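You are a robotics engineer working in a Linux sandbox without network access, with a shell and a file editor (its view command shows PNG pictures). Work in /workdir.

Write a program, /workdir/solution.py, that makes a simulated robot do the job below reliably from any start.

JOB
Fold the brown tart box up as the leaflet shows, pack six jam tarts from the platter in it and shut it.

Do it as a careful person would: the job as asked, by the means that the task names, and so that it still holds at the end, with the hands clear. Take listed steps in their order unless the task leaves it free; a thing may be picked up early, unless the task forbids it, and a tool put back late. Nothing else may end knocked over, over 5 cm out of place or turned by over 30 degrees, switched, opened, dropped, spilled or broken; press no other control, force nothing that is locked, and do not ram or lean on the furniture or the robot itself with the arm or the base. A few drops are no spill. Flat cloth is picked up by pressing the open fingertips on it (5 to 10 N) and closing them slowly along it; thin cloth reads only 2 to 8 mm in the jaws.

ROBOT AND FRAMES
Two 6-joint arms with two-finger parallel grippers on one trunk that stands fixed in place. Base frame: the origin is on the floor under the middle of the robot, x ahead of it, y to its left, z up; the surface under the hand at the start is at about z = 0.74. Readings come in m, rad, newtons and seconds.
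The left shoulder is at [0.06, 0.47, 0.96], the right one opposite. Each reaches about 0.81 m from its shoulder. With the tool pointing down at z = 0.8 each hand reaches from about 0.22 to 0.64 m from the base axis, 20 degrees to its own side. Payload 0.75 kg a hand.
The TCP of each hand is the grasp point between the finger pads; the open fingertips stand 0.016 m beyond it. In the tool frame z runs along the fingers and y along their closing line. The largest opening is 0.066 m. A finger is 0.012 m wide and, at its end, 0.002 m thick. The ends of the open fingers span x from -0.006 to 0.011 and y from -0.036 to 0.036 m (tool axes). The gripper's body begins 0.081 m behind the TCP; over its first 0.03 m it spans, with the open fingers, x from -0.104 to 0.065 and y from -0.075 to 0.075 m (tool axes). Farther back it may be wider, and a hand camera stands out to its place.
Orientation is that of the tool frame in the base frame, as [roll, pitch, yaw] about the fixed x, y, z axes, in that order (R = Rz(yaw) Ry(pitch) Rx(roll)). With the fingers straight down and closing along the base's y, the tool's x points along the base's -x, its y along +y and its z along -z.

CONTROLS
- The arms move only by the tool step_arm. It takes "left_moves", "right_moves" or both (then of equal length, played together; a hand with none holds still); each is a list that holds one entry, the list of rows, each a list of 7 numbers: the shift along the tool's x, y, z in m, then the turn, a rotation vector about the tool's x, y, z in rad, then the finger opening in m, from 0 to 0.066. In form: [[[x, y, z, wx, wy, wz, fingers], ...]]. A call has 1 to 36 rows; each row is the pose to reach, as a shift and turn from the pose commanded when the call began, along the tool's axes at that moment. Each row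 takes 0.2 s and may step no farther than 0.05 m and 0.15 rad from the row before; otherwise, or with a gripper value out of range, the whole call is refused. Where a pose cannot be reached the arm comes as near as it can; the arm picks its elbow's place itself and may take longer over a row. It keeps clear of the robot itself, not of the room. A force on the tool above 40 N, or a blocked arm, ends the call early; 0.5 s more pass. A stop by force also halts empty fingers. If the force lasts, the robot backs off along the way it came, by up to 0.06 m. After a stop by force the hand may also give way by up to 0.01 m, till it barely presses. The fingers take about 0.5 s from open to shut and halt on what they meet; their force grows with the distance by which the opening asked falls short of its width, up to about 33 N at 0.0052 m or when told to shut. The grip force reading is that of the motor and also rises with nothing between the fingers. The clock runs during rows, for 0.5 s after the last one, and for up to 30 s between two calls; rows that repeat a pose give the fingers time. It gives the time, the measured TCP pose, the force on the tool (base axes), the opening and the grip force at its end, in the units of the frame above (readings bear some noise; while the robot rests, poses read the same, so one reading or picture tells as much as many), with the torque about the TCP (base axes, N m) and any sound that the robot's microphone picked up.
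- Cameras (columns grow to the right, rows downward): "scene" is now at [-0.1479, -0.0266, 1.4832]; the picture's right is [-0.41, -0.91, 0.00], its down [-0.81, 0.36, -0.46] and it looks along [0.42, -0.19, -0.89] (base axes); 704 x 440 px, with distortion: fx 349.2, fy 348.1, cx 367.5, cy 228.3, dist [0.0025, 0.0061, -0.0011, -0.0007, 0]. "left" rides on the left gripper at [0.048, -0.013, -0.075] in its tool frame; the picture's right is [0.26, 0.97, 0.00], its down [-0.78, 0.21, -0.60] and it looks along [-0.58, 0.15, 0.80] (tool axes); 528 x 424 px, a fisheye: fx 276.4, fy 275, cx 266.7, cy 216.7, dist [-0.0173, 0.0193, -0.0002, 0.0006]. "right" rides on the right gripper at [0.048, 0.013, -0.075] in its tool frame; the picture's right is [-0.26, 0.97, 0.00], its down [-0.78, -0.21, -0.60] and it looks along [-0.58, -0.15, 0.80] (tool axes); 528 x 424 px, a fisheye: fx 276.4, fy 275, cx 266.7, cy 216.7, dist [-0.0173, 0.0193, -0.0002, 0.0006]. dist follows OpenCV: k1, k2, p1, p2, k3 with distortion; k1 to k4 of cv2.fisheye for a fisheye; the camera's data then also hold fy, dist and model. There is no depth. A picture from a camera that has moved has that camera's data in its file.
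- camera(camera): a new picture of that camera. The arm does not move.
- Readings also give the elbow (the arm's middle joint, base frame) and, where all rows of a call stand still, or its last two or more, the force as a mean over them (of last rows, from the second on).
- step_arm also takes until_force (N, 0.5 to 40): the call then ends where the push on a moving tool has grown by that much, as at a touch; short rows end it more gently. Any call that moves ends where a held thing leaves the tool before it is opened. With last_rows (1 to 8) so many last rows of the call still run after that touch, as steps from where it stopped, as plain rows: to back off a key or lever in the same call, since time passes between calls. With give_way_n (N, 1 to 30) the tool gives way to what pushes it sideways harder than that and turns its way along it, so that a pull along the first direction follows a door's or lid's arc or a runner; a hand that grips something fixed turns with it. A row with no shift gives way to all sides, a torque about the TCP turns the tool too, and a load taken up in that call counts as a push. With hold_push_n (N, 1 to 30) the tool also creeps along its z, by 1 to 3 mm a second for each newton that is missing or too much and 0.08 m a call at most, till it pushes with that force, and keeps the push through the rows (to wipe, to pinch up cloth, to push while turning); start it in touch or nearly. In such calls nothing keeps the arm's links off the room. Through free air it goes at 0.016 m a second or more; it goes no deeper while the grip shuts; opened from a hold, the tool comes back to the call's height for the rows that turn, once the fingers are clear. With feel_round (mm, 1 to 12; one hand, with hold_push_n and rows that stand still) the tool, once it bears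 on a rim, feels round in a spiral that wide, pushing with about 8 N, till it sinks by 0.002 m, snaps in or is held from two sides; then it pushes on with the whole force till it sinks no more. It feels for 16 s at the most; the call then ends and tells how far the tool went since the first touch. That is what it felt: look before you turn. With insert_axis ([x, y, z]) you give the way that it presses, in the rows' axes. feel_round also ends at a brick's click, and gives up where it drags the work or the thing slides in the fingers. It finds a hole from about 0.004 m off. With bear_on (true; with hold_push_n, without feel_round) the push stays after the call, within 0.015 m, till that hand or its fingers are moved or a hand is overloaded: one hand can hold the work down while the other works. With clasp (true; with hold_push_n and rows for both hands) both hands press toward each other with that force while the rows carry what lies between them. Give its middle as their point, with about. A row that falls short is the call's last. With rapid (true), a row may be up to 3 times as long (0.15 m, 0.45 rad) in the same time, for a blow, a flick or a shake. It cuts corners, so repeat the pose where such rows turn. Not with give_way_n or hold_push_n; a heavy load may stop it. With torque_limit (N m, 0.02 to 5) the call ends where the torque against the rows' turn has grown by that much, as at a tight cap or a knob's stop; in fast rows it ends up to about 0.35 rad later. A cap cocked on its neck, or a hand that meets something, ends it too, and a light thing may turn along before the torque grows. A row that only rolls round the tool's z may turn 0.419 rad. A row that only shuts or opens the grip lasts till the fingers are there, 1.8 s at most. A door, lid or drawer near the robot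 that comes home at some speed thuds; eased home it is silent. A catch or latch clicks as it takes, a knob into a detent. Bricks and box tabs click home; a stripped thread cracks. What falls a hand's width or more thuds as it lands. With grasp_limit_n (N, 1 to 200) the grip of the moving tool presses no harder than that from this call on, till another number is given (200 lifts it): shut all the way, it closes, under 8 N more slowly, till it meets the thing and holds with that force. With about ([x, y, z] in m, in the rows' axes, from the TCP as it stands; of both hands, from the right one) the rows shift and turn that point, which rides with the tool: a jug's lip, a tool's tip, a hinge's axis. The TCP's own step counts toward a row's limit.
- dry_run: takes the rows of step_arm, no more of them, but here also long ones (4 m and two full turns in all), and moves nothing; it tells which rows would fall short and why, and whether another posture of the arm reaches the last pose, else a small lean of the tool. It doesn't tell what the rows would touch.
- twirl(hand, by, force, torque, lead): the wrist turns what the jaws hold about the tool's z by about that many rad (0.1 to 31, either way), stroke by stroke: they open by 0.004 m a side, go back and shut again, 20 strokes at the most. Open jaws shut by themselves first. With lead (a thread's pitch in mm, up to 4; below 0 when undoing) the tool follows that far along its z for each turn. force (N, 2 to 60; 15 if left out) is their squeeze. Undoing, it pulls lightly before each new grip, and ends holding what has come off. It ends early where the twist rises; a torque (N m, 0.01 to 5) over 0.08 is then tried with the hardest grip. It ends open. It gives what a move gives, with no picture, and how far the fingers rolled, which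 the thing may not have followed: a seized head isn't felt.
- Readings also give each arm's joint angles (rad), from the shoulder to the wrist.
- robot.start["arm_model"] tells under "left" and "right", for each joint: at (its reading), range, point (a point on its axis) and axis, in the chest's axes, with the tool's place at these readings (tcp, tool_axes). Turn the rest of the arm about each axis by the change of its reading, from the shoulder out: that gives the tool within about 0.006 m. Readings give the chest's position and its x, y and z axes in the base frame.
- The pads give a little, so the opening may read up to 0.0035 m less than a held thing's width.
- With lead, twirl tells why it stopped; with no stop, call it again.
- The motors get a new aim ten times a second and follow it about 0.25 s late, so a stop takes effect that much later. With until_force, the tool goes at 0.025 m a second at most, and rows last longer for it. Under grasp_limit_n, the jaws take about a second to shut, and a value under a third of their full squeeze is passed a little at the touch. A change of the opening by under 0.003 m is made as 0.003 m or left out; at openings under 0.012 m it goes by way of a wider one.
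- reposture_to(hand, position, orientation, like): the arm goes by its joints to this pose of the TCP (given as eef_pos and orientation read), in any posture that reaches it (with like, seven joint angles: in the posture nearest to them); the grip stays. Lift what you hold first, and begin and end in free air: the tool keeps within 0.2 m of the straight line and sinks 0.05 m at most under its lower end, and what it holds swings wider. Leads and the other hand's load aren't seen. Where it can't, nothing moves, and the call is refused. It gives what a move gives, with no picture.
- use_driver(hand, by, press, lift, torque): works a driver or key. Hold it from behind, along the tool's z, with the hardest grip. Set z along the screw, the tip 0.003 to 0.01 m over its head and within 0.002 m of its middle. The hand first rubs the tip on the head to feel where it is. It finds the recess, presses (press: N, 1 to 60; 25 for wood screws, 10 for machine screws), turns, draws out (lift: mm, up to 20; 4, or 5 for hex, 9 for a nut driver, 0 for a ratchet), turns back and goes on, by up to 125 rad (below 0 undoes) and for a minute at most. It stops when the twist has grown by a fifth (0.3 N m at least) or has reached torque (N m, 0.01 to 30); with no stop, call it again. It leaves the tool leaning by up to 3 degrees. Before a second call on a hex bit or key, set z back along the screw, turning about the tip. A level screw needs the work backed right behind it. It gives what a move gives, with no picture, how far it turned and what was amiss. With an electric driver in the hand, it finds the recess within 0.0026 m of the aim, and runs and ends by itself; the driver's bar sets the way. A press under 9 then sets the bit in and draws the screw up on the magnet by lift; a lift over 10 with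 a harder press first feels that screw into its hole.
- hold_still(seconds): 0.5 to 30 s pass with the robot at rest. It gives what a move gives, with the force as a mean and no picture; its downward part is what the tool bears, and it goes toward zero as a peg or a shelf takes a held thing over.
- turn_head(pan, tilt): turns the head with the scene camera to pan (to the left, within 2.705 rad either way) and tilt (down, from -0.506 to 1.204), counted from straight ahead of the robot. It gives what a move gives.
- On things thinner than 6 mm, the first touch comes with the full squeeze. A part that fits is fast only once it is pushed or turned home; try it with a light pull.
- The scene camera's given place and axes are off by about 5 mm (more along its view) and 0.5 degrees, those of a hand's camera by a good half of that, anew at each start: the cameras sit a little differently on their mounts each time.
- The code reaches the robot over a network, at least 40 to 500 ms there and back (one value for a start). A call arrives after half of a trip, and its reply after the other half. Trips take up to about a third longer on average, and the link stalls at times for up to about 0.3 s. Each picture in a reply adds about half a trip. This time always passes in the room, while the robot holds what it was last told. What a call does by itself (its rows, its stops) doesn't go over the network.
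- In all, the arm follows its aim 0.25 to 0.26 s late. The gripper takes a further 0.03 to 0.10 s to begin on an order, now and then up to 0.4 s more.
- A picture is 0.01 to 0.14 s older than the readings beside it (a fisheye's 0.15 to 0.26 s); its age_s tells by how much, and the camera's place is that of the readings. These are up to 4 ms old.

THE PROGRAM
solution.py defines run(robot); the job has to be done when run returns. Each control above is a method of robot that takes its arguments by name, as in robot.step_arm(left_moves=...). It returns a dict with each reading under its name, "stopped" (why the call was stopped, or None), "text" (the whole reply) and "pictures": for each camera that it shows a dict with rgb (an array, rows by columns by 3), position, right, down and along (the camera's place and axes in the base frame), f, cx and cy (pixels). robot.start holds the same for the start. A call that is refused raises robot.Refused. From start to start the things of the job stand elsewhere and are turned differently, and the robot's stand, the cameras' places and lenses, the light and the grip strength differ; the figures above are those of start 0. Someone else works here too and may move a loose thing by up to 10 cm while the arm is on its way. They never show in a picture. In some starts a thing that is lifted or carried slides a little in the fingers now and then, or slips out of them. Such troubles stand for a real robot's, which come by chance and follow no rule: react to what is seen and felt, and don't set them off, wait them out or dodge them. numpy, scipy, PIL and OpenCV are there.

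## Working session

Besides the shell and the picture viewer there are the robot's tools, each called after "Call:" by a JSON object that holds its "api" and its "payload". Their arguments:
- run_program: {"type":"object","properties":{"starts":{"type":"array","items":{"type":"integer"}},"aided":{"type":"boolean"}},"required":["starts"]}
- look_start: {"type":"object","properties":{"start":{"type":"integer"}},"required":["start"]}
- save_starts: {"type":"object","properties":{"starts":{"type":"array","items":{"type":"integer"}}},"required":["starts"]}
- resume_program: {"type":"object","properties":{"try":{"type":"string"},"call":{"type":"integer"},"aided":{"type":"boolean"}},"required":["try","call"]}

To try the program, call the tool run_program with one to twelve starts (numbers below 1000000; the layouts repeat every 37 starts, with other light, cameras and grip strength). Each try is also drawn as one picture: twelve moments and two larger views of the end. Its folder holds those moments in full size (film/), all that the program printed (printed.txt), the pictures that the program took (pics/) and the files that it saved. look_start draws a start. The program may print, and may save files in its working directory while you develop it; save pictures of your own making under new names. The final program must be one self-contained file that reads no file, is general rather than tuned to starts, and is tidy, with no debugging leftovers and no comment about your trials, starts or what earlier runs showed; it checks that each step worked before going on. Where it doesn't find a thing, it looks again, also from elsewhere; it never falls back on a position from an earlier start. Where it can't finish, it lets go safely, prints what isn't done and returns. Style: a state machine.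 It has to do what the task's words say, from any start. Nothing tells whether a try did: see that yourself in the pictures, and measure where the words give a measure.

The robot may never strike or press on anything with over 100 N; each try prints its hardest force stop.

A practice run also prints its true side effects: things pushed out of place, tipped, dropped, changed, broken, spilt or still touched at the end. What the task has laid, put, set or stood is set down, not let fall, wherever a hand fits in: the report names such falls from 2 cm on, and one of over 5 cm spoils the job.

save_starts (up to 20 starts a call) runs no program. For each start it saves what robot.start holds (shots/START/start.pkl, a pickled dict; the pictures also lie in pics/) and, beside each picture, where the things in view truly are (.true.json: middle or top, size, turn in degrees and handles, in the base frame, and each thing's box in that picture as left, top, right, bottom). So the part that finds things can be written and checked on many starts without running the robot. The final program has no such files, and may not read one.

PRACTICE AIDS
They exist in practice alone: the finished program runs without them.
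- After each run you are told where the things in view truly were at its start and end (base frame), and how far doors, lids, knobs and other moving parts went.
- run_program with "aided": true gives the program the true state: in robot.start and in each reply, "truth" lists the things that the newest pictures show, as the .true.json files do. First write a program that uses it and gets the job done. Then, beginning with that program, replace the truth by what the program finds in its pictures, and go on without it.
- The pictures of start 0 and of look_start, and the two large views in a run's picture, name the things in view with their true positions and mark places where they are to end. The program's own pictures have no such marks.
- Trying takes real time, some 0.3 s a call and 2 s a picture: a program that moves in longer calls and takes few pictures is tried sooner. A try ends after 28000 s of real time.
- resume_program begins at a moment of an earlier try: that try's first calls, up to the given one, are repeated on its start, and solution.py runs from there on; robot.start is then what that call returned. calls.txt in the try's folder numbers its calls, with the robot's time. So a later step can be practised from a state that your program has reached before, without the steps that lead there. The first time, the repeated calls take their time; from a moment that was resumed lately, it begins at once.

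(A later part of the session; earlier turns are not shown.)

Call:
{"api": "run_program", "payload": {"starts": [3,5,9,27], "aided": true}}

```text
start 3: the program ran to its end; ended at 945 s after 556 calls; force stops 0; side effects: none; picture: runs/136_start3/film.png
truly, at the start (base frame, m): brown tart box middle [0.439, -0.214, 0.742], turned 173.0 degrees; jam tart middle [0.573, 0.11, 0.761], turned 18.0 degrees; brown tart box inside top [0.438, -0.215, 0.743], turned 173.0 degrees; jam tart middle [0.577, 0.196, 0.761], turned 42.0 degrees; jam tart middle [0.566, 0.018, 0.761], turned 32.0 degrees; jam tart middle [0.491, 0.204, 0.761], turned 78.0 degrees; jam tart middle [0.486, 0.11, 0.761], turned 1.0 degrees; jam tart middle [0.483, 0.027, 0.761], turned 43.0 degrees; brown tart box front wall middle [0.454, -0.091, 0.742], turned to -0.1 degrees (shut 90.0, open 0.0); brown tart box right front ear middle [0.338, -0.074, 0.742], turned to 0.0 degrees (shut 90.0, open 0.0); brown tart box wall top middle [0.458, -0.067, 0.742], turned to -0.0 degrees (shut 90.0, open 0.0); brown tart box right side middle [0.321, -0.198, 0.742], turned to 0.0 degrees (shut 90.0, open 0.0); brown tart box inner wall middle [0.461, -0.042, 0.742], turned to -0.0 degrees (shut 90.0, open 0.0); brown tart box left front ear middle [0.572, -0.104, 0.742], turned to 0.0 degrees (shut 90.0, open 0.0); brown tart box left side middle [0.556, -0.229, 0.742], turned to 0.0 degrees (shut 90.0, open 0.0); platter middle [0.529, 0.111, 0.745], turned -3.0 degrees
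truly, at the end (base frame, m): brown tart box middle [0.391, -0.192, 0.741], turned -179.0 degrees; jam tart middle [0.575, 0.113, 0.761], turned 18.0 degrees; brown tart box inside top [0.391, -0.194, 0.743], turned -179.0 degrees; jam tart middle [0.579, 0.2, 0.761], turned 42.0 degrees; jam tart middle [0.568, 0.022, 0.761], turned 32.0 degrees; jam tart middle [0.493, 0.207, 0.761], turned 78.0 degrees; jam tart middle [0.488, 0.114, 0.761], turned 2.0 degrees; jam tart middle [0.485, 0.031, 0.761], turned 44.0 degrees; brown tart box lid flap middle [0.397, -0.52, 0.855], turned to -0.0 degrees (shut 90.0, open 0.0); brown tart box right lid wing middle [0.286, -0.423, 0.806], turned to 0.9 degrees (shut 90.0, open 0.0); brown tart box lid middle [0.395, -0.418, 0.804], turned to -0.7 degrees (shut 90.0, open 0.0); brown tart box left lid wing middle [0.504, -0.419, 0.806], turned to 1.4 degrees (shut 90.0, open 0.0); brown tart box right back ear middle [0.32, -0.292, 0.763], turned to 87.7 degrees (shut 90.0, open 0.0); brown tart box back wall middle [0.393, -0.313, 0.751], turned to 27.2 degrees (shut 90.0, open 0.0); brown tart box left back ear middle [0.465, -0.289, 0.763], turned to 88.4 degrees (shut 90.0, open 0.0); brown tart box right side middle [0.294, -0.194, 0.763], turned to 89.4 degrees (shut 90.0, open 0.0)
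truly, parts that move: brown tart box front wall turns from 90 (shut) to 0 (open) degrees: -0.1 at the start, -0.1 to 90.7 on the way, 89.3 at the end; brown tart box right front ear turns from 90 (shut) to 0 (open) degrees: 0 at the start, -0.6 to 90 on the way, 89.5 at the end; brown tart box wall top turns from 90 (shut) to 0 (open) degrees: -0 at the start, -0 to 92 on the way, 88.3 at the end; brown tart box right side turns from 90 (shut) to 0 (open) degrees: 0 at the start, -0.1 to 134.8 on the way, 89.4 at the end; brown tart box inner wall turns from 90 (shut) to 0 (open) degrees: -0 at the start, -0 to 125.5 on the way, 90.7 at the end; brown tart box left front ear turns from 90 (shut) to 0 (open) degrees: 0 at the start, -1.5 to 90.1 on the way, 89.5 at the end; brown tart box left side turns from 90 (shut) to 0 (open) degrees: 0 at the start, -0.1 to 136 on the way, 88.9 at the end; brown tart box back wall turns from 90 (shut) to 0 (open) degrees: 0 at the start, -0.6 to 34.4 on the way, 27.2 at the end
Trying again, as the front wall's tabs didn't click home.
Trying again, as the inner wall didn't fold down against the front wall.
Trying again, as the right hand missed the card.
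Giving up: the front wall is not latched, and nothing after that is done.

start 5: the program ran to its end; ended at 738 s after 410 calls; force stops 1, the hardest at 49 N; side effects: none; picture: runs/136_start5/film.png
truly, at the start (base frame, m): brown tart box middle [0.441, -0.23, 0.741], turned -170.0 degrees; jam tart middle [0.372, 0.073, 0.761], turned -71.0 degrees; brown tart box inside top [0.441, -0.232, 0.743], turned -170.0 degrees; jam tart middle [0.465, 0.156, 0.761], turned -12.0 degrees; jam tart middle [0.288, 0.162, 0.761], turned -46.0 degrees; jam tart middle [0.458, 0.07, 0.761], turned -48.0 degrees; jam tart middle [0.28, 0.08, 0.761], turned -58.0 degrees; jam tart middle [0.372, 0.16, 0.761], turned -88.0 degrees; platter middle [0.373, 0.117, 0.745], turned -92.0 degrees; brown tart box right front ear middle [0.303, -0.127, 0.741], turned to 0.0 degrees (shut 90.0, open 0.0); brown tart box wall top middle [0.416, -0.084, 0.741], turned to 0.0 degrees (shut 90.0, open 0.0); brown tart box front wall middle [0.42, -0.109, 0.741], turned to -0.0 degrees (shut 90.0, open 0.0); brown tart box inner wall middle [0.412, -0.06, 0.741], turned to 0.0 degrees (shut 90.0, open 0.0); brown tart box right side middle [0.324, -0.25, 0.741], turned to 0.0 degrees (shut 90.0, open 0.0); brown tart box left front ear middle [0.536, -0.087, 0.741], turned to 0.0 degrees (shut 90.0, open 0.0); brown tart box left side middle [0.557, -0.211, 0.741], turned to 0.0 degrees (shut 90.0, open 0.0)
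truly, at the end (base frame, m): brown tart box middle [0.407, -0.137, 0.741], turned 171.0 degrees; jam tart middle [0.372, 0.073, 0.761], turned -71.0 degrees; brown tart box inside top [0.407, -0.138, 0.743], turned 171.0 degrees; jam tart middle [0.465, 0.156, 0.761], turned -12.0 degrees; jam tart middle [0.288, 0.162, 0.761], turned -46.0 degrees; jam tart middle [0.458, 0.07, 0.761], turned -48.0 degrees; jam tart middle [0.28, 0.08, 0.761], turned -58.0 degrees; jam tart middle [0.372, 0.16, 0.761], turned -88.0 degrees; brown tart box lid flap middle [0.356, -0.463, 0.849], turned to 0.2 degrees (shut 90.0, open 0.0); brown tart box right lid wing middle [0.264, -0.348, 0.803], turned to 0.7 degrees (shut 90.0, open 0.0); brown tart box lid middle [0.372, -0.362, 0.801], turned to -1.5 degrees (shut 90.0, open 0.0); brown tart box left lid wing middle [0.479, -0.381, 0.803], turned to 0.1 degrees (shut 90.0, open 0.0); brown tart box right back ear middle [0.313, -0.223, 0.769], turned to 87.2 degrees (shut 90.0, open 0.0); brown tart box back wall middle [0.388, -0.256, 0.751], turned to 26.4 degrees (shut 90.0, open 0.0); brown tart box left back ear middle [0.47, -0.247, 0.769], turned to 85.7 degrees (shut 90.0, open 0.0)
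truly, parts that move: brown tart box right front ear turns from 90 (shut) to 0 (open) degrees: 0 at the start, -0.7 to 109.8 on the way, 74.3 at the end; brown tart box wall top turns from 90 (shut) to 0 (open) degrees: 0 at the start, 0 to 60.7 on the way, 32 at the end; brown tart box front wall turns from 90 (shut) to 0 (open) degrees: -0 at the start, -0 to 90.7 on the way, 51.1 at the end; brown tart box inner wall turns from 90 (shut) to 0 (open) degrees: 0 at the start, 0 to 126.6 on the way, 69.1 at the end; brown tart box right side turns from 90 (shut) to 0 (open) degrees: 0 at the start, -0.1 to 134.9 on the way, 73.3 at the end; brown tart box left front ear turns from 90 (shut) to 0 (open) degrees: 0 at the start, -1.6 to 102.4 on the way, 74.3 at the end; brown tart box left side turns from 90 (shut) to 0 (open) degrees: 0 at the start, -0.1 to 136.3 on the way, 73.3 at the end; brown tart box right lid wing turns from 90 (shut) to 0 (open) degrees: 0 at the start, 0 to 0.7 on the way, 0.7 at the end
Trying again, as the inner wall didn't fold down against the front wall.
Trying again, as the right hand was stopped (stopped in row 3 (right hand): the force on the tool passed its limit at 49 N (the readings are from after the stop); the commanded pose is now the measured one).
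Trying again, as the box isn't where it was.
Giving up: the front wall is not latched, and nothing after that is done.

start 9: the program ran to its end; ended at 792 s after 510 calls; force stops 0; side effects: none; picture: runs/136_start9/film.png
truly, at the start (base frame, m): brown tart box middle [0.449, -0.116, 0.741], turned -163.0 degrees; jam tart middle [0.547, 0.129, 0.761], turned -123.0 degrees; brown tart box inside top [0.45, -0.118, 0.743], turned -163.0 degrees; jam tart middle [0.633, 0.144, 0.761], turned -87.0 degrees; jam tart middle [0.613, 0.236, 0.761], turned -163.0 degrees; jam tart middle [0.594, 0.317, 0.761], turned -121.0 degrees; jam tart middle [0.528, 0.214, 0.761], turned -147.0 degrees; jam tart middle [0.512, 0.304, 0.761], turned -133.0 degrees; platter middle [0.572, 0.224, 0.745], turned -168.0 degrees; brown tart box right front ear middle [0.3, -0.031, 0.741], turned to 0.0 degrees (shut 90.0, open 0.0); brown tart box right side middle [0.336, -0.151, 0.741], turned to 0.0 degrees (shut 90.0, open 0.0); brown tart box front wall middle [0.413, 0.002, 0.741], turned to -0.0 degrees (shut 90.0, open 0.0); brown tart box wall top middle [0.406, 0.025, 0.741], turned to 0.0 degrees (shut 90.0, open 0.0); brown tart box inner wall middle [0.398, 0.049, 0.741], turned to 0.0 degrees (shut 90.0, open 0.0); brown tart box right back ear middle [0.372, -0.268, 0.741], turned to 0.0 degrees (shut 90.0, open 0.0); brown tart box back wall middle [0.485, -0.234, 0.741], turned to -0.0 degrees (shut 90.0, open 0.0)
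truly, at the end (base frame, m): brown tart box middle [0.388, -0.163, 0.741], turned 170.0 degrees; jam tart middle [0.547, 0.129, 0.761], turned -123.0 degrees; brown tart box inside top [0.387, -0.165, 0.743], turned 170.0 degrees; jam tart middle [0.633, 0.144, 0.761], turned -87.0 degrees; jam tart middle [0.613, 0.236, 0.761], turned -163.0 degrees; jam tart middle [0.594, 0.317, 0.761], turned -121.0 degrees; jam tart middle [0.528, 0.214, 0.761], turned -147.0 degrees; jam tart middle [0.512, 0.304, 0.761], turned -133.0 degrees; brown tart box lid flap middle [0.327, -0.493, 0.839], turned to 0.0 degrees (shut 90.0, open 0.0); brown tart box lid middle [0.346, -0.39, 0.796], turned to -1.9 degrees (shut 90.0, open 0.0); brown tart box right lid wing middle [0.238, -0.373, 0.797], turned to 0.5 degrees (shut 90.0, open 0.0); brown tart box left lid wing middle [0.452, -0.412, 0.797], turned to 0.1 degrees (shut 90.0, open 0.0); brown tart box right back ear middle [0.291, -0.247, 0.769], turned to 85.8 degrees (shut 90.0, open 0.0); brown tart box back wall middle [0.366, -0.283, 0.75], turned to 24.3 degrees (shut 90.0, open 0.0); brown tart box left back ear middle [0.447, -0.277, 0.769], turned to 84.2 degrees (shut 90.0, open 0.0)
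truly, parts that move: brown tart box right front ear turns from 90 (shut) to 0 (open) degrees: 0 at the start, -3.4 to 110.6 on the way, 74.7 at the end; brown tart box right side turns from 90 (shut) to 0 (open) degrees: 0 at the start, 0 to 128 on the way, 73.3 at the end; brown tart box front wall turns from 90 (shut) to 0 (open) degrees: -0 at the start, -0 to 90.7 on the way, 51.9 at the end; brown tart box wall top turns from 90 (shut) to 0 (open) degrees: 0 at the start, 0 to 70.8 on the way, 35.9 at the end; brown tart box inner wall turns from 90 (shut) to 0 (open) degrees: 0 at the start, 0 to 125.8 on the way, 64.3 at the end; brown tart box right back ear turns from 90 (shut) to 0 (open) degrees: 0 at the start, 0 to 166.2 on the way, 85.8 at the end; brown tart box back wall turns from 90 (shut) to 0 (open) degrees: -0 at the start, -0.3 to 26.1 on the way, 24.3 at the end; brown tart box left front ear turns from 90 (shut) to 0 (open) degrees: 0 at the start, -1.4 to 99.8 on the way, 89.9 at the end
Trying again, as the inner wall didn't fold down against the front wall.
Trying again, as the box isn't where it was.
Trying again, as the front wall's tabs didn't click home.
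Giving up: the front wall is not latched, and nothing after that is done.

start 27: the program ran to its end; ended at 695 s after 424 calls; force stops 0; side effects: none; picture: runs/136_start27/film.png
truly, at the start (base frame, m): brown tart box middle [0.338, -0.246, 0.741], turned 149.0 degrees; jam tart middle [0.422, 0.296, 0.761], turned -138.0 degrees; brown tart box inside top [0.337, -0.247, 0.743], turned 149.0 degrees; jam tart middle [0.323, 0.13, 0.761], turned -140.0 degrees; jam tart middle [0.409, 0.12, 0.761], turned -104.0 degrees; jam tart middle [0.417, 0.213, 0.761], turned 180.0 degrees; jam tart middle [0.34, 0.307, 0.761], turned -150.0 degrees; jam tart middle [0.33, 0.216, 0.761], turned -164.0 degrees; brown tart box right front ear middle [0.302, -0.077, 0.741], turned to 0.0 degrees (shut 90.0, open 0.0); brown tart box inner wall middle [0.427, -0.098, 0.741], turned to 0.0 degrees (shut 90.0, open 0.0); brown tart box wall top middle [0.415, -0.119, 0.741], turned to 0.0 degrees (shut 90.0, open 0.0); brown tart box front wall middle [0.402, -0.14, 0.741], turned to -0.0 degrees (shut 90.0, open 0.0); brown tart box right side middle [0.237, -0.185, 0.741], turned to 0.0 degrees (shut 90.0, open 0.0); platter middle [0.374, 0.214, 0.745], turned 175.0 degrees; brown tart box left front ear middle [0.504, -0.2, 0.741], turned to 0.0 degrees (shut 90.0, open 0.0); brown tart box left side middle [0.439, -0.307, 0.741], turned to 0.0 degrees (shut 90.0, open 0.0)
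truly, at the end (base frame, m): brown tart box middle [0.416, -0.193, 0.741], turned 172.0 degrees; brown tart box inside top [0.416, -0.195, 0.743], turned 172.0 degrees; jam tart middle [0.323, 0.13, 0.761], turned -140.0 degrees; jam tart middle [0.409, 0.12, 0.761], turned -104.0 degrees; jam tart middle [0.417, 0.213, 0.761], turned 180.0 degrees; jam tart middle [0.34, 0.307, 0.761], turned -150.0 degrees; jam tart middle [0.33, 0.216, 0.761], turned -164.0 degrees; brown tart box right front ear middle [0.36, -0.086, 0.764], turned to 89.5 degrees (shut 90.0, open 0.0); brown tart box wall top middle [0.429, -0.095, 0.785], turned to 80.1 degrees (shut 90.0, open 0.0); brown tart box left front ear middle [0.498, -0.105, 0.764], turned to 89.5 degrees (shut 90.0, open 0.0); brown tart box inner wall middle [0.428, -0.099, 0.765], turned to 98.8 degrees (shut 90.0, open 0.0); brown tart box front wall middle [0.429, -0.092, 0.763], turned to 89.4 degrees (shut 90.0, open 0.0); brown tart box right side middle [0.32, -0.18, 0.763], turned to 88.6 degrees (shut 90.0, open 0.0); brown tart box left side middle [0.512, -0.206, 0.763], turned to 88.7 degrees (shut 90.0, open 0.0); brown tart box right back ear middle [0.331, -0.282, 0.763], turned to 88.0 degrees (shut 90.0, open 0.0); brown tart box left back ear middle [0.475, -0.302, 0.763], turned to 84.5 degrees (shut 90.0, open 0.0)
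truly, parts that move: brown tart box right front ear turns from 90 (shut) to 0 (open) degrees: 0 at the start, 0 to 90 on the way, 89.5 at the end; brown tart box inner wall turns from 90 (shut) to 0 (open) degrees: 0 at the start, 0 to 125.6 on the way, 98.8 at the end; brown tart box wall top turns from 90 (shut) to 0 (open) degrees: 0 at the start, 0 to 90.5 on the way, 80.1 at the end; brown tart box front wall turns from 90 (shut) to 0 (open) degrees: -0 at the start, -0 to 90.7 on the way, 89.4 at the end; brown tart box right side turns from 90 (shut) to 0 (open) degrees: 0 at the start, 0 to 129.5 on the way, 88.6 at the end; brown tart box left front ear turns from 90 (shut) to 0 (open) degrees: 0 at the start, -1.4 to 90 on the way, 89.5 at the end; brown tart box left side turns from 90 (shut) to 0 (open) degrees: 0 at the start, -0.1 to 135.8 on the way, 88.7 at the end; brown tart box left lid wing turns from 90 (shut) to 0 (open) degrees: 0 at the start, -0.2 to 0.4 on the way, 0.4 at the end
```

```bash
cd /workdir; ls; ls runs | tail -8; wc -l src/*.py; cat src/l_front.py
```

```text
build.py
dev
mk.py
pics
runs
shots
solution.py
src
start0
t
135_start27
135_start3
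135_start5
135_start9
136_start27
136_start3
136_start5
136_start9
   122 src/a_geometry.py
   131 src/b_box.py
   110 src/c_pictures.py
    86 src/d_things.py
   326 src/e_estimate.py
   221 src/f_motion.py
   111 src/g_room.py
   221 src/h_holds.py
   135 src/i_scene.py
   146 src/j_placing.py
   272 src/k_tray.py
   170 src/l_front.py
   181 src/m_lid.py
   157 src/n_tarts.py
   243 src/o_machine.py
  2632 total
# ---------------------------------------------------------------- the double front wall

# The left hand rolls the curled flap up and over with one fingertip, pushes the near side wall in with the other,
# and then turns about the first until it stands astride the wall.  A row holds the front, top and inner folds,
# the fingertip's radius on the inner wall and its x, the hand's lean outward and sideways, its twist, the opening,
# the push on the inner wall and the push across the box.
ROLL = np.array([(15, 1, 57, 20, -66, 37, 10, 2, 66, 0, 0),
                 (19, 3, 75, 20, -66, 33, 16, 6, 66, 2, 0),
                 (32, 5, 84, 20, -66, 26, 26, 13, 66, 3.5, 0),
                 (60, 6, 87, 20, -65, 16, 34, 18, 66, 4, 0),
                 (61, 6, 87, 20, -62, 16, 36, 18, 42, 4, 1.2),
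                 (90, 6, 88, 20, -62, 16, 34, 18, 42, 5, 1.2),
                 (90, 9, 105, 22, -62, 17, 28, 20, 41, 7, 1.2),
                 (90, 9, 107, 23, -62, 18, 24, 15, 62, 7, 0),
                 (90, 9, 107, 23, -62, 22, 18, -30, 66, 7, 0),
                 (90, 9, 107, 23, -62, 26, 14, -90, 66, 7, 0),
                 (90, 9, 110, 23, -62, 27, 14, -90, 34, 7, 0)])
# Then it closes on the wall: the top and inner folds, the radius, the leans, the outer pad's gap and the push.
TUCK = np.array([(9, 110, 25, 27, 14, 4, 7), (15, 130, 26, 22, 15, 1, 8), (30, 135, 26, 13, 18, 0, 8),
                 (57, 123, 26, 5, 21, 1, 6), (57, 123, 22, 4, 21, 1, 6)])


def on_inner_wall(front, top, inner, radius):
    """The y and z of a point on the inner wall's outer face."""
    total = front + top + inner
    return ((FRONT_Y, 1.5) + 43 * heading(front) + 6.8 * heading(front + top) + radius * heading(total)
            + 1.5 * heading(total - 90))


def roll_hold(front, top, inner, radius, x, out, side, twist, width, push, across, lead=0):
    total = front + top + inner
    along, closing = -unit([-np.tan(side * DEG), np.tan(out * DEG), 1]), rot_z(twist * DEG) @ EX
    normal = np.r_[0, heading(total - 90)]
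    tip = np.r_[x, on_inner_wall(front, top, inner, radius)]
    tip += (lead + 5 * abs(tool_axes(along, closing)[:, 0] @ normal)) * normal
    return Hold(tip, along, closing, width, 1, push=np.r_[across, push * heading(min(total + 78, 262))])


def tuck_hold(top, inner, radius, out, side, gap, push):
    (y, z), (along, closing) = on_inner_wall(90, top, inner, radius), leaning(out, side)
    return Hold((-62, y, z), along, -closing, (FRONT_Y + 1.5 + gap - y) / cosd(out), 1, push=-push * EZ)


def astride(width, x=-50, z=9, gap=0, out=7, side=23, **options):
    """The left fingers astride the front wall, with the outer pad's end at a gap from it."""
    along, closing = leaning(out, side)
    return Hold((x, FRONT_Y + 1.5 + gap, z), along, -closing, width, -1, **options)


def ridge_hold(z, push=0):
    """Both right fingertips side by side on the front wall's top."""
    return Hold((48, FRONT_Y - 4.7, z), -unit([np.tan(6 * DEG), np.tan(2 * DEG), 1]), rot_z(122 * DEG) @ EY, 12,
                push=push)


def far_side_hold(angle, push=36):
    return side_hold(1, angle, -35, -18, 13, push=push)


def front_reaches():
    """The right hand on the far side wall, the left one on the front flap, the right one on the ridge."""
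    side, first = far_side_hold(78).opened(26), roll_hold(*ROLL[0], lead=12)
    return [Reach("right", [side.drawn_back(70), side, far_side_hold(91)]),
            Reach("left", [first.drawn_back(55), first] + [roll_hold(*row) for row in ROLL[2:]]
                  + [tuck_hold(*TUCK[-1]), astride(38, gap=6), astride(30, gap=6).drawn_back(70)]),
            Reach("right", [ridge_hold(100), ridge_hold(45)])]


def through(rows, hold, count=5):
    return [hold(*row) for a, b in zip(rows, rows[1:]) for row in [*blend(a, b, count), b]]


def roll_front_wall(scene):
    """Raises the front wall over the ears and folds its inner wall down; returns the left hand, which clamps both."""
    reaches = front_reaches()
    scene.park("left")
    right, side = Work(scene, reaches[0]), scene.angles["far side"] + 4
    right.approach(far_side_hold(side).opened(26).drawn_back(70))
    right.arrive(far_side_hold(side).opened(26))
    right.take_card(far_side_hold(side))
    right.do([far_side_hold(side)] * 2, rest=2)

    left, rows = Work(scene, reaches[1]), ROLL.copy()
    left.approach(roll_hold(*rows[0], lead=12).drawn_back(55))
    rows[0, :3] = [scene.angles[fold] for fold in ("front", "top", "inner")]
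    rows[1, :3] = np.maximum(rows[1, :3], rows[0, :3] + (2, 0, 8))
    left.arrive(roll_hold(*rows[0], lead=12))
    for fold, angle in (("front", 50), ("top", 15), ("inner", 75)):
        scene.estimate.expect(fold, angle, 15)
    left.do(through(rows[:4], roll_hold, 4))
    right.frame = left.frame
    right.do([far_side_hold(a) for a in steps(side, 91, 5)])
    left.do(through(rows[3:7], roll_hold, 4))
    left.do(through(rows[6:], roll_hold))
    left.do(through(TUCK[:4], tuck_hold), 12)
    last = tuck_hold(*TUCK[-1])
    left.do([last.but(grip=19)] * 2 + [last.but(grip=0)] * 5)
    if not 7 < left.width < 13:
        raise Trouble("the inner wall didn't fold down against the front wall")
    right.do([far_side_hold(90)], rest=0)
    right.let_go(26)
    for fold, angle, spread in (("front", 90, 1), ("top", 54, 8), ("inner", 123, 8), ("far side", 88, 2),
                                ("near side", 87, 2), ("far front ear", 90, 1), ("near front ear", 90, 1)):
        scene.estimate.expect(fold, angle, spread)
    return left


class RidgePress:
    """The right hand pressing on the front wall's narrow top, steered so that it stays there."""

    def __init__(self, scene):
        self.work, self.offset = Work(scene, front_reaches()[2]), np.zeros(3)
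        self.work.approach(ridge_hold(100), look=False)

    def aim(self):
        self.work.look(5 * MM)
        self.work.arrive(ridge_hold(57))
        self.offset[:] = 0

    def press(self, pushes):
        """Returns the height of the fingertips."""
        for push in pushes:
            hold = ridge_hold(47.5, push)
            self.work.do([hold.moved(self.offset)] * 2)
            tip = self.work.fingertip()
            if tip[2] < 42:
                self.work.do([hold.but(push=0).moved(-8 * EY), ridge_hold(100)], rest=2)
                raise Slip("the right hand slid off the front wall")
            self.offset[:2] -= 0.8 * (tip - hold.middle)[:2]
        return tip[2]

    def lift(self):
        self.work.do([ridge_hold(47.5, 16).moved(self.offset), ridge_hold(52), ridge_hold(100)], rest=2)


def latch_front_wall(scene, left):
    """Breaks the top's crease and brings the tabs down into their slots; True once they have clicked home."""
    ridge, clamped = RidgePress(scene), tuck_hold(*TUCK[-1])
    for attempt in range(4):
        try:
            if attempt != 1:
                ridge.aim()
                left.frame = scene.frame
                left.do([clamped.but(grip=8)] * 5)
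                high = ridge.press((12, 22, 30, 37, 44))
                left.do([astride(w, -62, 24, out=4, side=21) for w in (15, 15, 15, 22, 22, 22)])
                for push in (44, 48, 52, 56):
                    if ridge.press([push]) < high - 3:
                        break
                left.do([astride(38, -62, 24, 6, 4, 21), astride(38, z=22, gap=6), astride(38, gap=6)], rest=2)
                left.do([astride(32, gap=3), astride(26)])
                ridge.lift()
            left.do([astride(w) for w in (22, 18, 14)] + [astride(9.8, out=5, grip=0)] * 4)
            clamped = astride(9.8, out=4)
            left.do([clamped.opened(13)] * 3)
            for fold, angle in (("top", 73), ("inner", 106)):
                scene.estimate.expect(fold, angle, 6)
            ridge.aim()
            scene.rig.heard = ""
            ridge.press((12, 22, 32))
            if "click" in scene.rig.heard:
                left.do([astride(30, gap=8)] * 3)
                ridge.press((40, 48))
                ridge.lift()
                left.do([astride(30, gap=8).drawn_back(70)], rest=2)
                return True
            ridge.lift()
        except Slip:
            left.do([clamped.but(grip=0)] * 4)
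    return False
```

```bash
cd /workdir; cat src/o_machine.py
```

```text
# ---------------------------------------------------------------- the job, as a state machine
# Each state looks at how far the job has got, does one piece of work and names the state that comes next.

ONE_SIDE = {s: Stage(lambda frame, s=s: side_reaches(s)) for s in SIDES}
OTHER_SIDE = {s: Stage(lambda frame, s=s: ear_reaches(frame) + side_reaches(s), (0.425, -0.21, -6), 0.06) for s in SIDES}
EARS = Stage(ear_reaches, (0.425, -0.21, -6), 0.08)
CREASES = Stage(lambda frame: [front_crease_reach(), curl_reach()], (0.44, -0.295, -4), 0.025)
FRONT = Stage(lambda frame: front_reaches() + [back_crease_reach()], (0.41, -0.19, -10), 0.012)
LID = Stage(lid_reaches, (0.405, -0.155, 0), 0.025)
PACK = Stage(pack_reaches, (0.385, -0.14, -3), 0.035)


def survey(scene):
    """Finds the flat blank, the platter and the leaflet."""
    for hand in HANDS:
        scene.rig.reposture(hand, PARK[hand])
    blank = (0, None, None)
    for gaze in GAZES:
        scene.rig.turn_head(gaze)
        picture = scene.rig.picture("scene")
        scene.see_things(picture)
        blank = max(blank, find_blank(picture), key=lambda found: found[0])
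        if blank[0] > 0.55 and scene.platter:
            scene.rig.turn_head(GAZES[0])
            scene.estimate.put_box((*blank[1], blank[2]), 12 * MM)
            scene.look()
            return learn_right_arm
    raise Trouble("the blank or the platter can't be found")


def first_side(scene):
    """The side wall that has been begun, or else the one for which the blank has to be moved least."""
    def way(s):
        place = ONE_SIDE[s].choose(scene, ONE_SIDE[s].reaches)
        return 1.0 if place is None else apart(place, scene.estimate.place)

    begun = [s for s in SIDES if scene.stage is ONE_SIDE[s] or scene.angles[SIDES[s] + " side"] > 9]
    return begun[0] if begun else min((-1, 1), key=way)


def learn_right_arm(scene):
    """Looks at the blank with the right hand's camera: from wherever it reaches, then from close by."""
    way = scene.in_box_frame(shoulder("right")) * (1, 1, 0)
    views = [((0, -60, 0) + unit(way) * max(np.linalg.norm(way) - 440, back) + height * EZ, (0, -60, 0), turn)
             for back, height, turn in ((20, 290, 0), (90, 220, 40), (130, 250, -30))]
    used = calibrate(scene, "right", views)
    if used:
        ONE_SIDE[first_side(scene)].make_room(scene)
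    if used + calibrate(scene, "right", VIEWS["right"]) < 4:
        raise Trouble("the right hand's camera doesn't show the blank")
    return raise_sides


def raise_sides(scene):
    low = [s for s in SIDES if scene.angles[SIDES[s] + " side"] < 66]
    if not low:
        return fold_ears
    s = low[0] if len(low) == 1 else first_side(scene)
    stage = (OTHER_SIDE if len(low) == 1 else ONE_SIDE)[s]
    side, ear = scene.angles[SIDES[s] + " side"], scene.angles[ear_name(s, -1)]
    if side < 29:
        kind = "wall" if side >= 9 else "lever" if ear >= 11 else "ear"
        stage.make_room(scene, lambda frame: [pinch_reach(s, kind)])
        pinch_up(scene, s, kind)
    else:
        stage.make_room(scene, lambda frame: [crease_reach(s)])
        crease_side(scene, s)
    return raise_sides


def fold_ears(scene):
    for s, end in ((-1, -1), (-1, 1), (1, 1), (1, -1)):
        if scene.angles[ear_name(s, end)] < 54:
            EARS.make_room(scene, lambda frame: [sweep_reach(s, end)])
            sweep_ear(scene, s, end)
            return fold_ears
    return learn_left_arm


def learn_left_arm(scene):
    scene.park("right")
    scene.see_things(scene.rig.picture("scene"))
    EARS.make_room(scene, lambda frame: [pin_reach(frame)])
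    scene.park("right")
    if calibrate(scene, "left", VIEWS["left"]) < 2:
        raise Trouble("the left hand's camera doesn't show the box")
    return square_back_ears


def square_back_ears(scene):
    for s in SIDES:
        ear = scene.angles[ear_name(s, -1)]
        if ear < 84:
            EARS.make_room(scene, lambda frame: [squeeze_reach(s), pin_reach(frame)])
            hold_box_down(scene, pin_reach(scene.frame))
            squeeze_ear(scene, s, 165 if ear < 76 else 170)
            return square_back_ears
    scene.park("left")
    return break_creases


def break_creases(scene):
    angles = scene.angles
    if angles["inner"] < 40 and angles["front"] < 13:
        CREASES.make_room(scene, lambda frame: [front_crease_reach(angles["near side"])])
        break_front_crease(scene)
    elif angles["inner"] < 40:
        CREASES.make_room(scene, lambda frame: [curl_reach()])
        curl_inner_wall(scene)
    elif angles["back"] < 15:
        FRONT.make_room(scene, lambda frame: [back_crease_reach()])
        break_back_crease(scene)
    else:
        return close_front
    return break_creases


def close_front(scene):
    FRONT.make_room(scene, lambda frame: front_reaches())
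    if not latch_front_wall(scene, roll_front_wall(scene)):
        raise Trouble("the front wall's tabs didn't click home")
    for fold in ("front", "top", "inner", "far side", "near side", "far front ear", "near front ear"):
        scene.estimate.expect(fold, 89.5, 0.7)
    scene.look("right", 4 * MM)
    return fold_lid


def fold_lid(scene):
    angles = scene.angles
    raised = angles["back"] + angles["lid"] > 12
    flat = [s for s in SIDES if angles[SIDES[s] + " wing"] < 42]
    slanted = [s for s in SIDES if angles[SIDES[s] + " wing"] < 86]
    if not slanted and angles["flap"] > 40 and raised:
        return pack_tarts
    LID.make_room(scene)
    hold_box_down(scene, brace_reach())
    loose_flap = {"flap": (-12, 8)} if angles["flap"] < 20 else {}
    if flat and raised:
        fold_by_grip(scene, wing_twist(flat[0]), {SIDES[flat[0]] + " wing": (56, 12), "back": (angles["back"], 4),
                                                  "lid": (-3, 3), **loose_flap})
    elif angles["flap"] <= 40 and raised:
        fold_by_grip(scene, flap_fold, {"flap": (51, 10), "back": (16, 6), "lid": (-2, 3)})
    elif slanted and not flat and angles["flap"] > 40:
        s = slanted[0]
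        hem_wing(scene, s, (168 if s > 0 else 175) + 4 * (angles[SIDES[s] + " wing"] > 75))
    else:
        fold_by_grip(scene, lid_lift, {"back": (21, 7), "lid": (-2, 3), "far wing": (angles["far wing"], 3)})
    return fold_lid


def count_tarts(scene):
    find_all_tarts(scene)
    if len(scene.tarts) < 6:
        raise Trouble("not all six tarts can be found")
    return shut_lid if all(packed(scene, spot) for spot in scene.tarts) else place_tart


def pack_tarts(scene):
    scene.let_box_go()
    PACK.make_room(scene, lambda frame: shut_reaches())
    return count_tarts


def place_tart(scene):
    if all(packed(scene, spot) for spot in scene.tarts):
        return count_tarts
    move_tart(scene, next_move(scene))
    return place_tart


def shut_lid(scene):
    hold_box_down(scene, brace_reach())
    left, right = swing_lid_over(scene)
    if not tuck_flap(left):
        raise Trouble("the flap doesn't go in")
    press_lid_home(left)
    right.do([backstop(15), backstop(15).drawn_back(100)], rest=2)
    for fold, angle, spread in (("back", 89, 2), ("lid", 88, 5), ("flap", 90, 3)):
        scene.estimate.expect(fold, angle, spread)
    return check_lid


def check_lid(scene):
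    scene.look("left", 6 * MM)
    scene.park(*HANDS)
    scene.look()
    return None if scene.angles["back"] + scene.angles["lid"] > 170 else shut_lid


# For each state: what isn't done if it fails, how often it may run, and the state to go on with after trouble.
STATES_OF_JOB = {
    survey: ("the things are not found", 2, survey),
    learn_right_arm: ("the box is not folded", 3, learn_right_arm),
    raise_sides: ("the side walls are not up", 26, raise_sides),
    fold_ears: ("the ears are not folded in", 14, fold_ears),
    learn_left_arm: ("the box is only partly folded", 3, learn_left_arm),
    square_back_ears: ("the back ears are not square", 10, square_back_ears),
    break_creases: ("the front wall is not up", 14, break_creases),
    close_front: ("the front wall is not latched", 3, close_front),
    fold_lid: ("the lid's wings and flap are not folded", 18, fold_lid),
    pack_tarts: ("the tarts are not packed", 3, pack_tarts),
    count_tarts: ("the tarts are not all packed", 12, count_tarts),
    place_tart: ("the tarts are not all packed", 34, count_tarts),
    shut_lid: ("the lid is not shut", 4, shut_lid),
    check_lid: ("the lid may not be shut", 5, check_lid),
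}


class Job:
    def __init__(self, robot):
        self.scene, self.state = Scene(robot), survey
        self.runs = dict.fromkeys(STATES_OF_JOB, 0)

    def step(self):
        """Runs the present state; after trouble the hands let go and the box is looked at afresh."""
        undone, most, fallback = STATES_OF_JOB[self.state]
        self.runs[self.state] += 1
        if self.runs[self.state] > most:
            print(f"Giving up: {undone}, and nothing after that is done.")
            self.state = None
            return self.attempt(self.scene.withdraw, lambda: self.scene.park(*HANDS))
        try:
            self.state = self.state(self.scene)
        except (Trouble, self.scene.rig.robot.Refused) as trouble:
            print(f"Trying again, as {trouble}.")
            self.state = fallback
            self.attempt(self.scene.withdraw)
            if fallback is not survey:
                self.scene.estimate.doubt_folds()
                self.attempt(lambda: self.scene.look(spread=10 * MM))

    def attempt(self, *actions):
        for action in actions:
            try:
                action()
            except (Trouble, self.scene.rig.robot.Refused) as trouble:
                print(f"Going on, though {trouble}.")


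def run(robot):
    job = Job(robot)
    while job.state:
        job.step()
```

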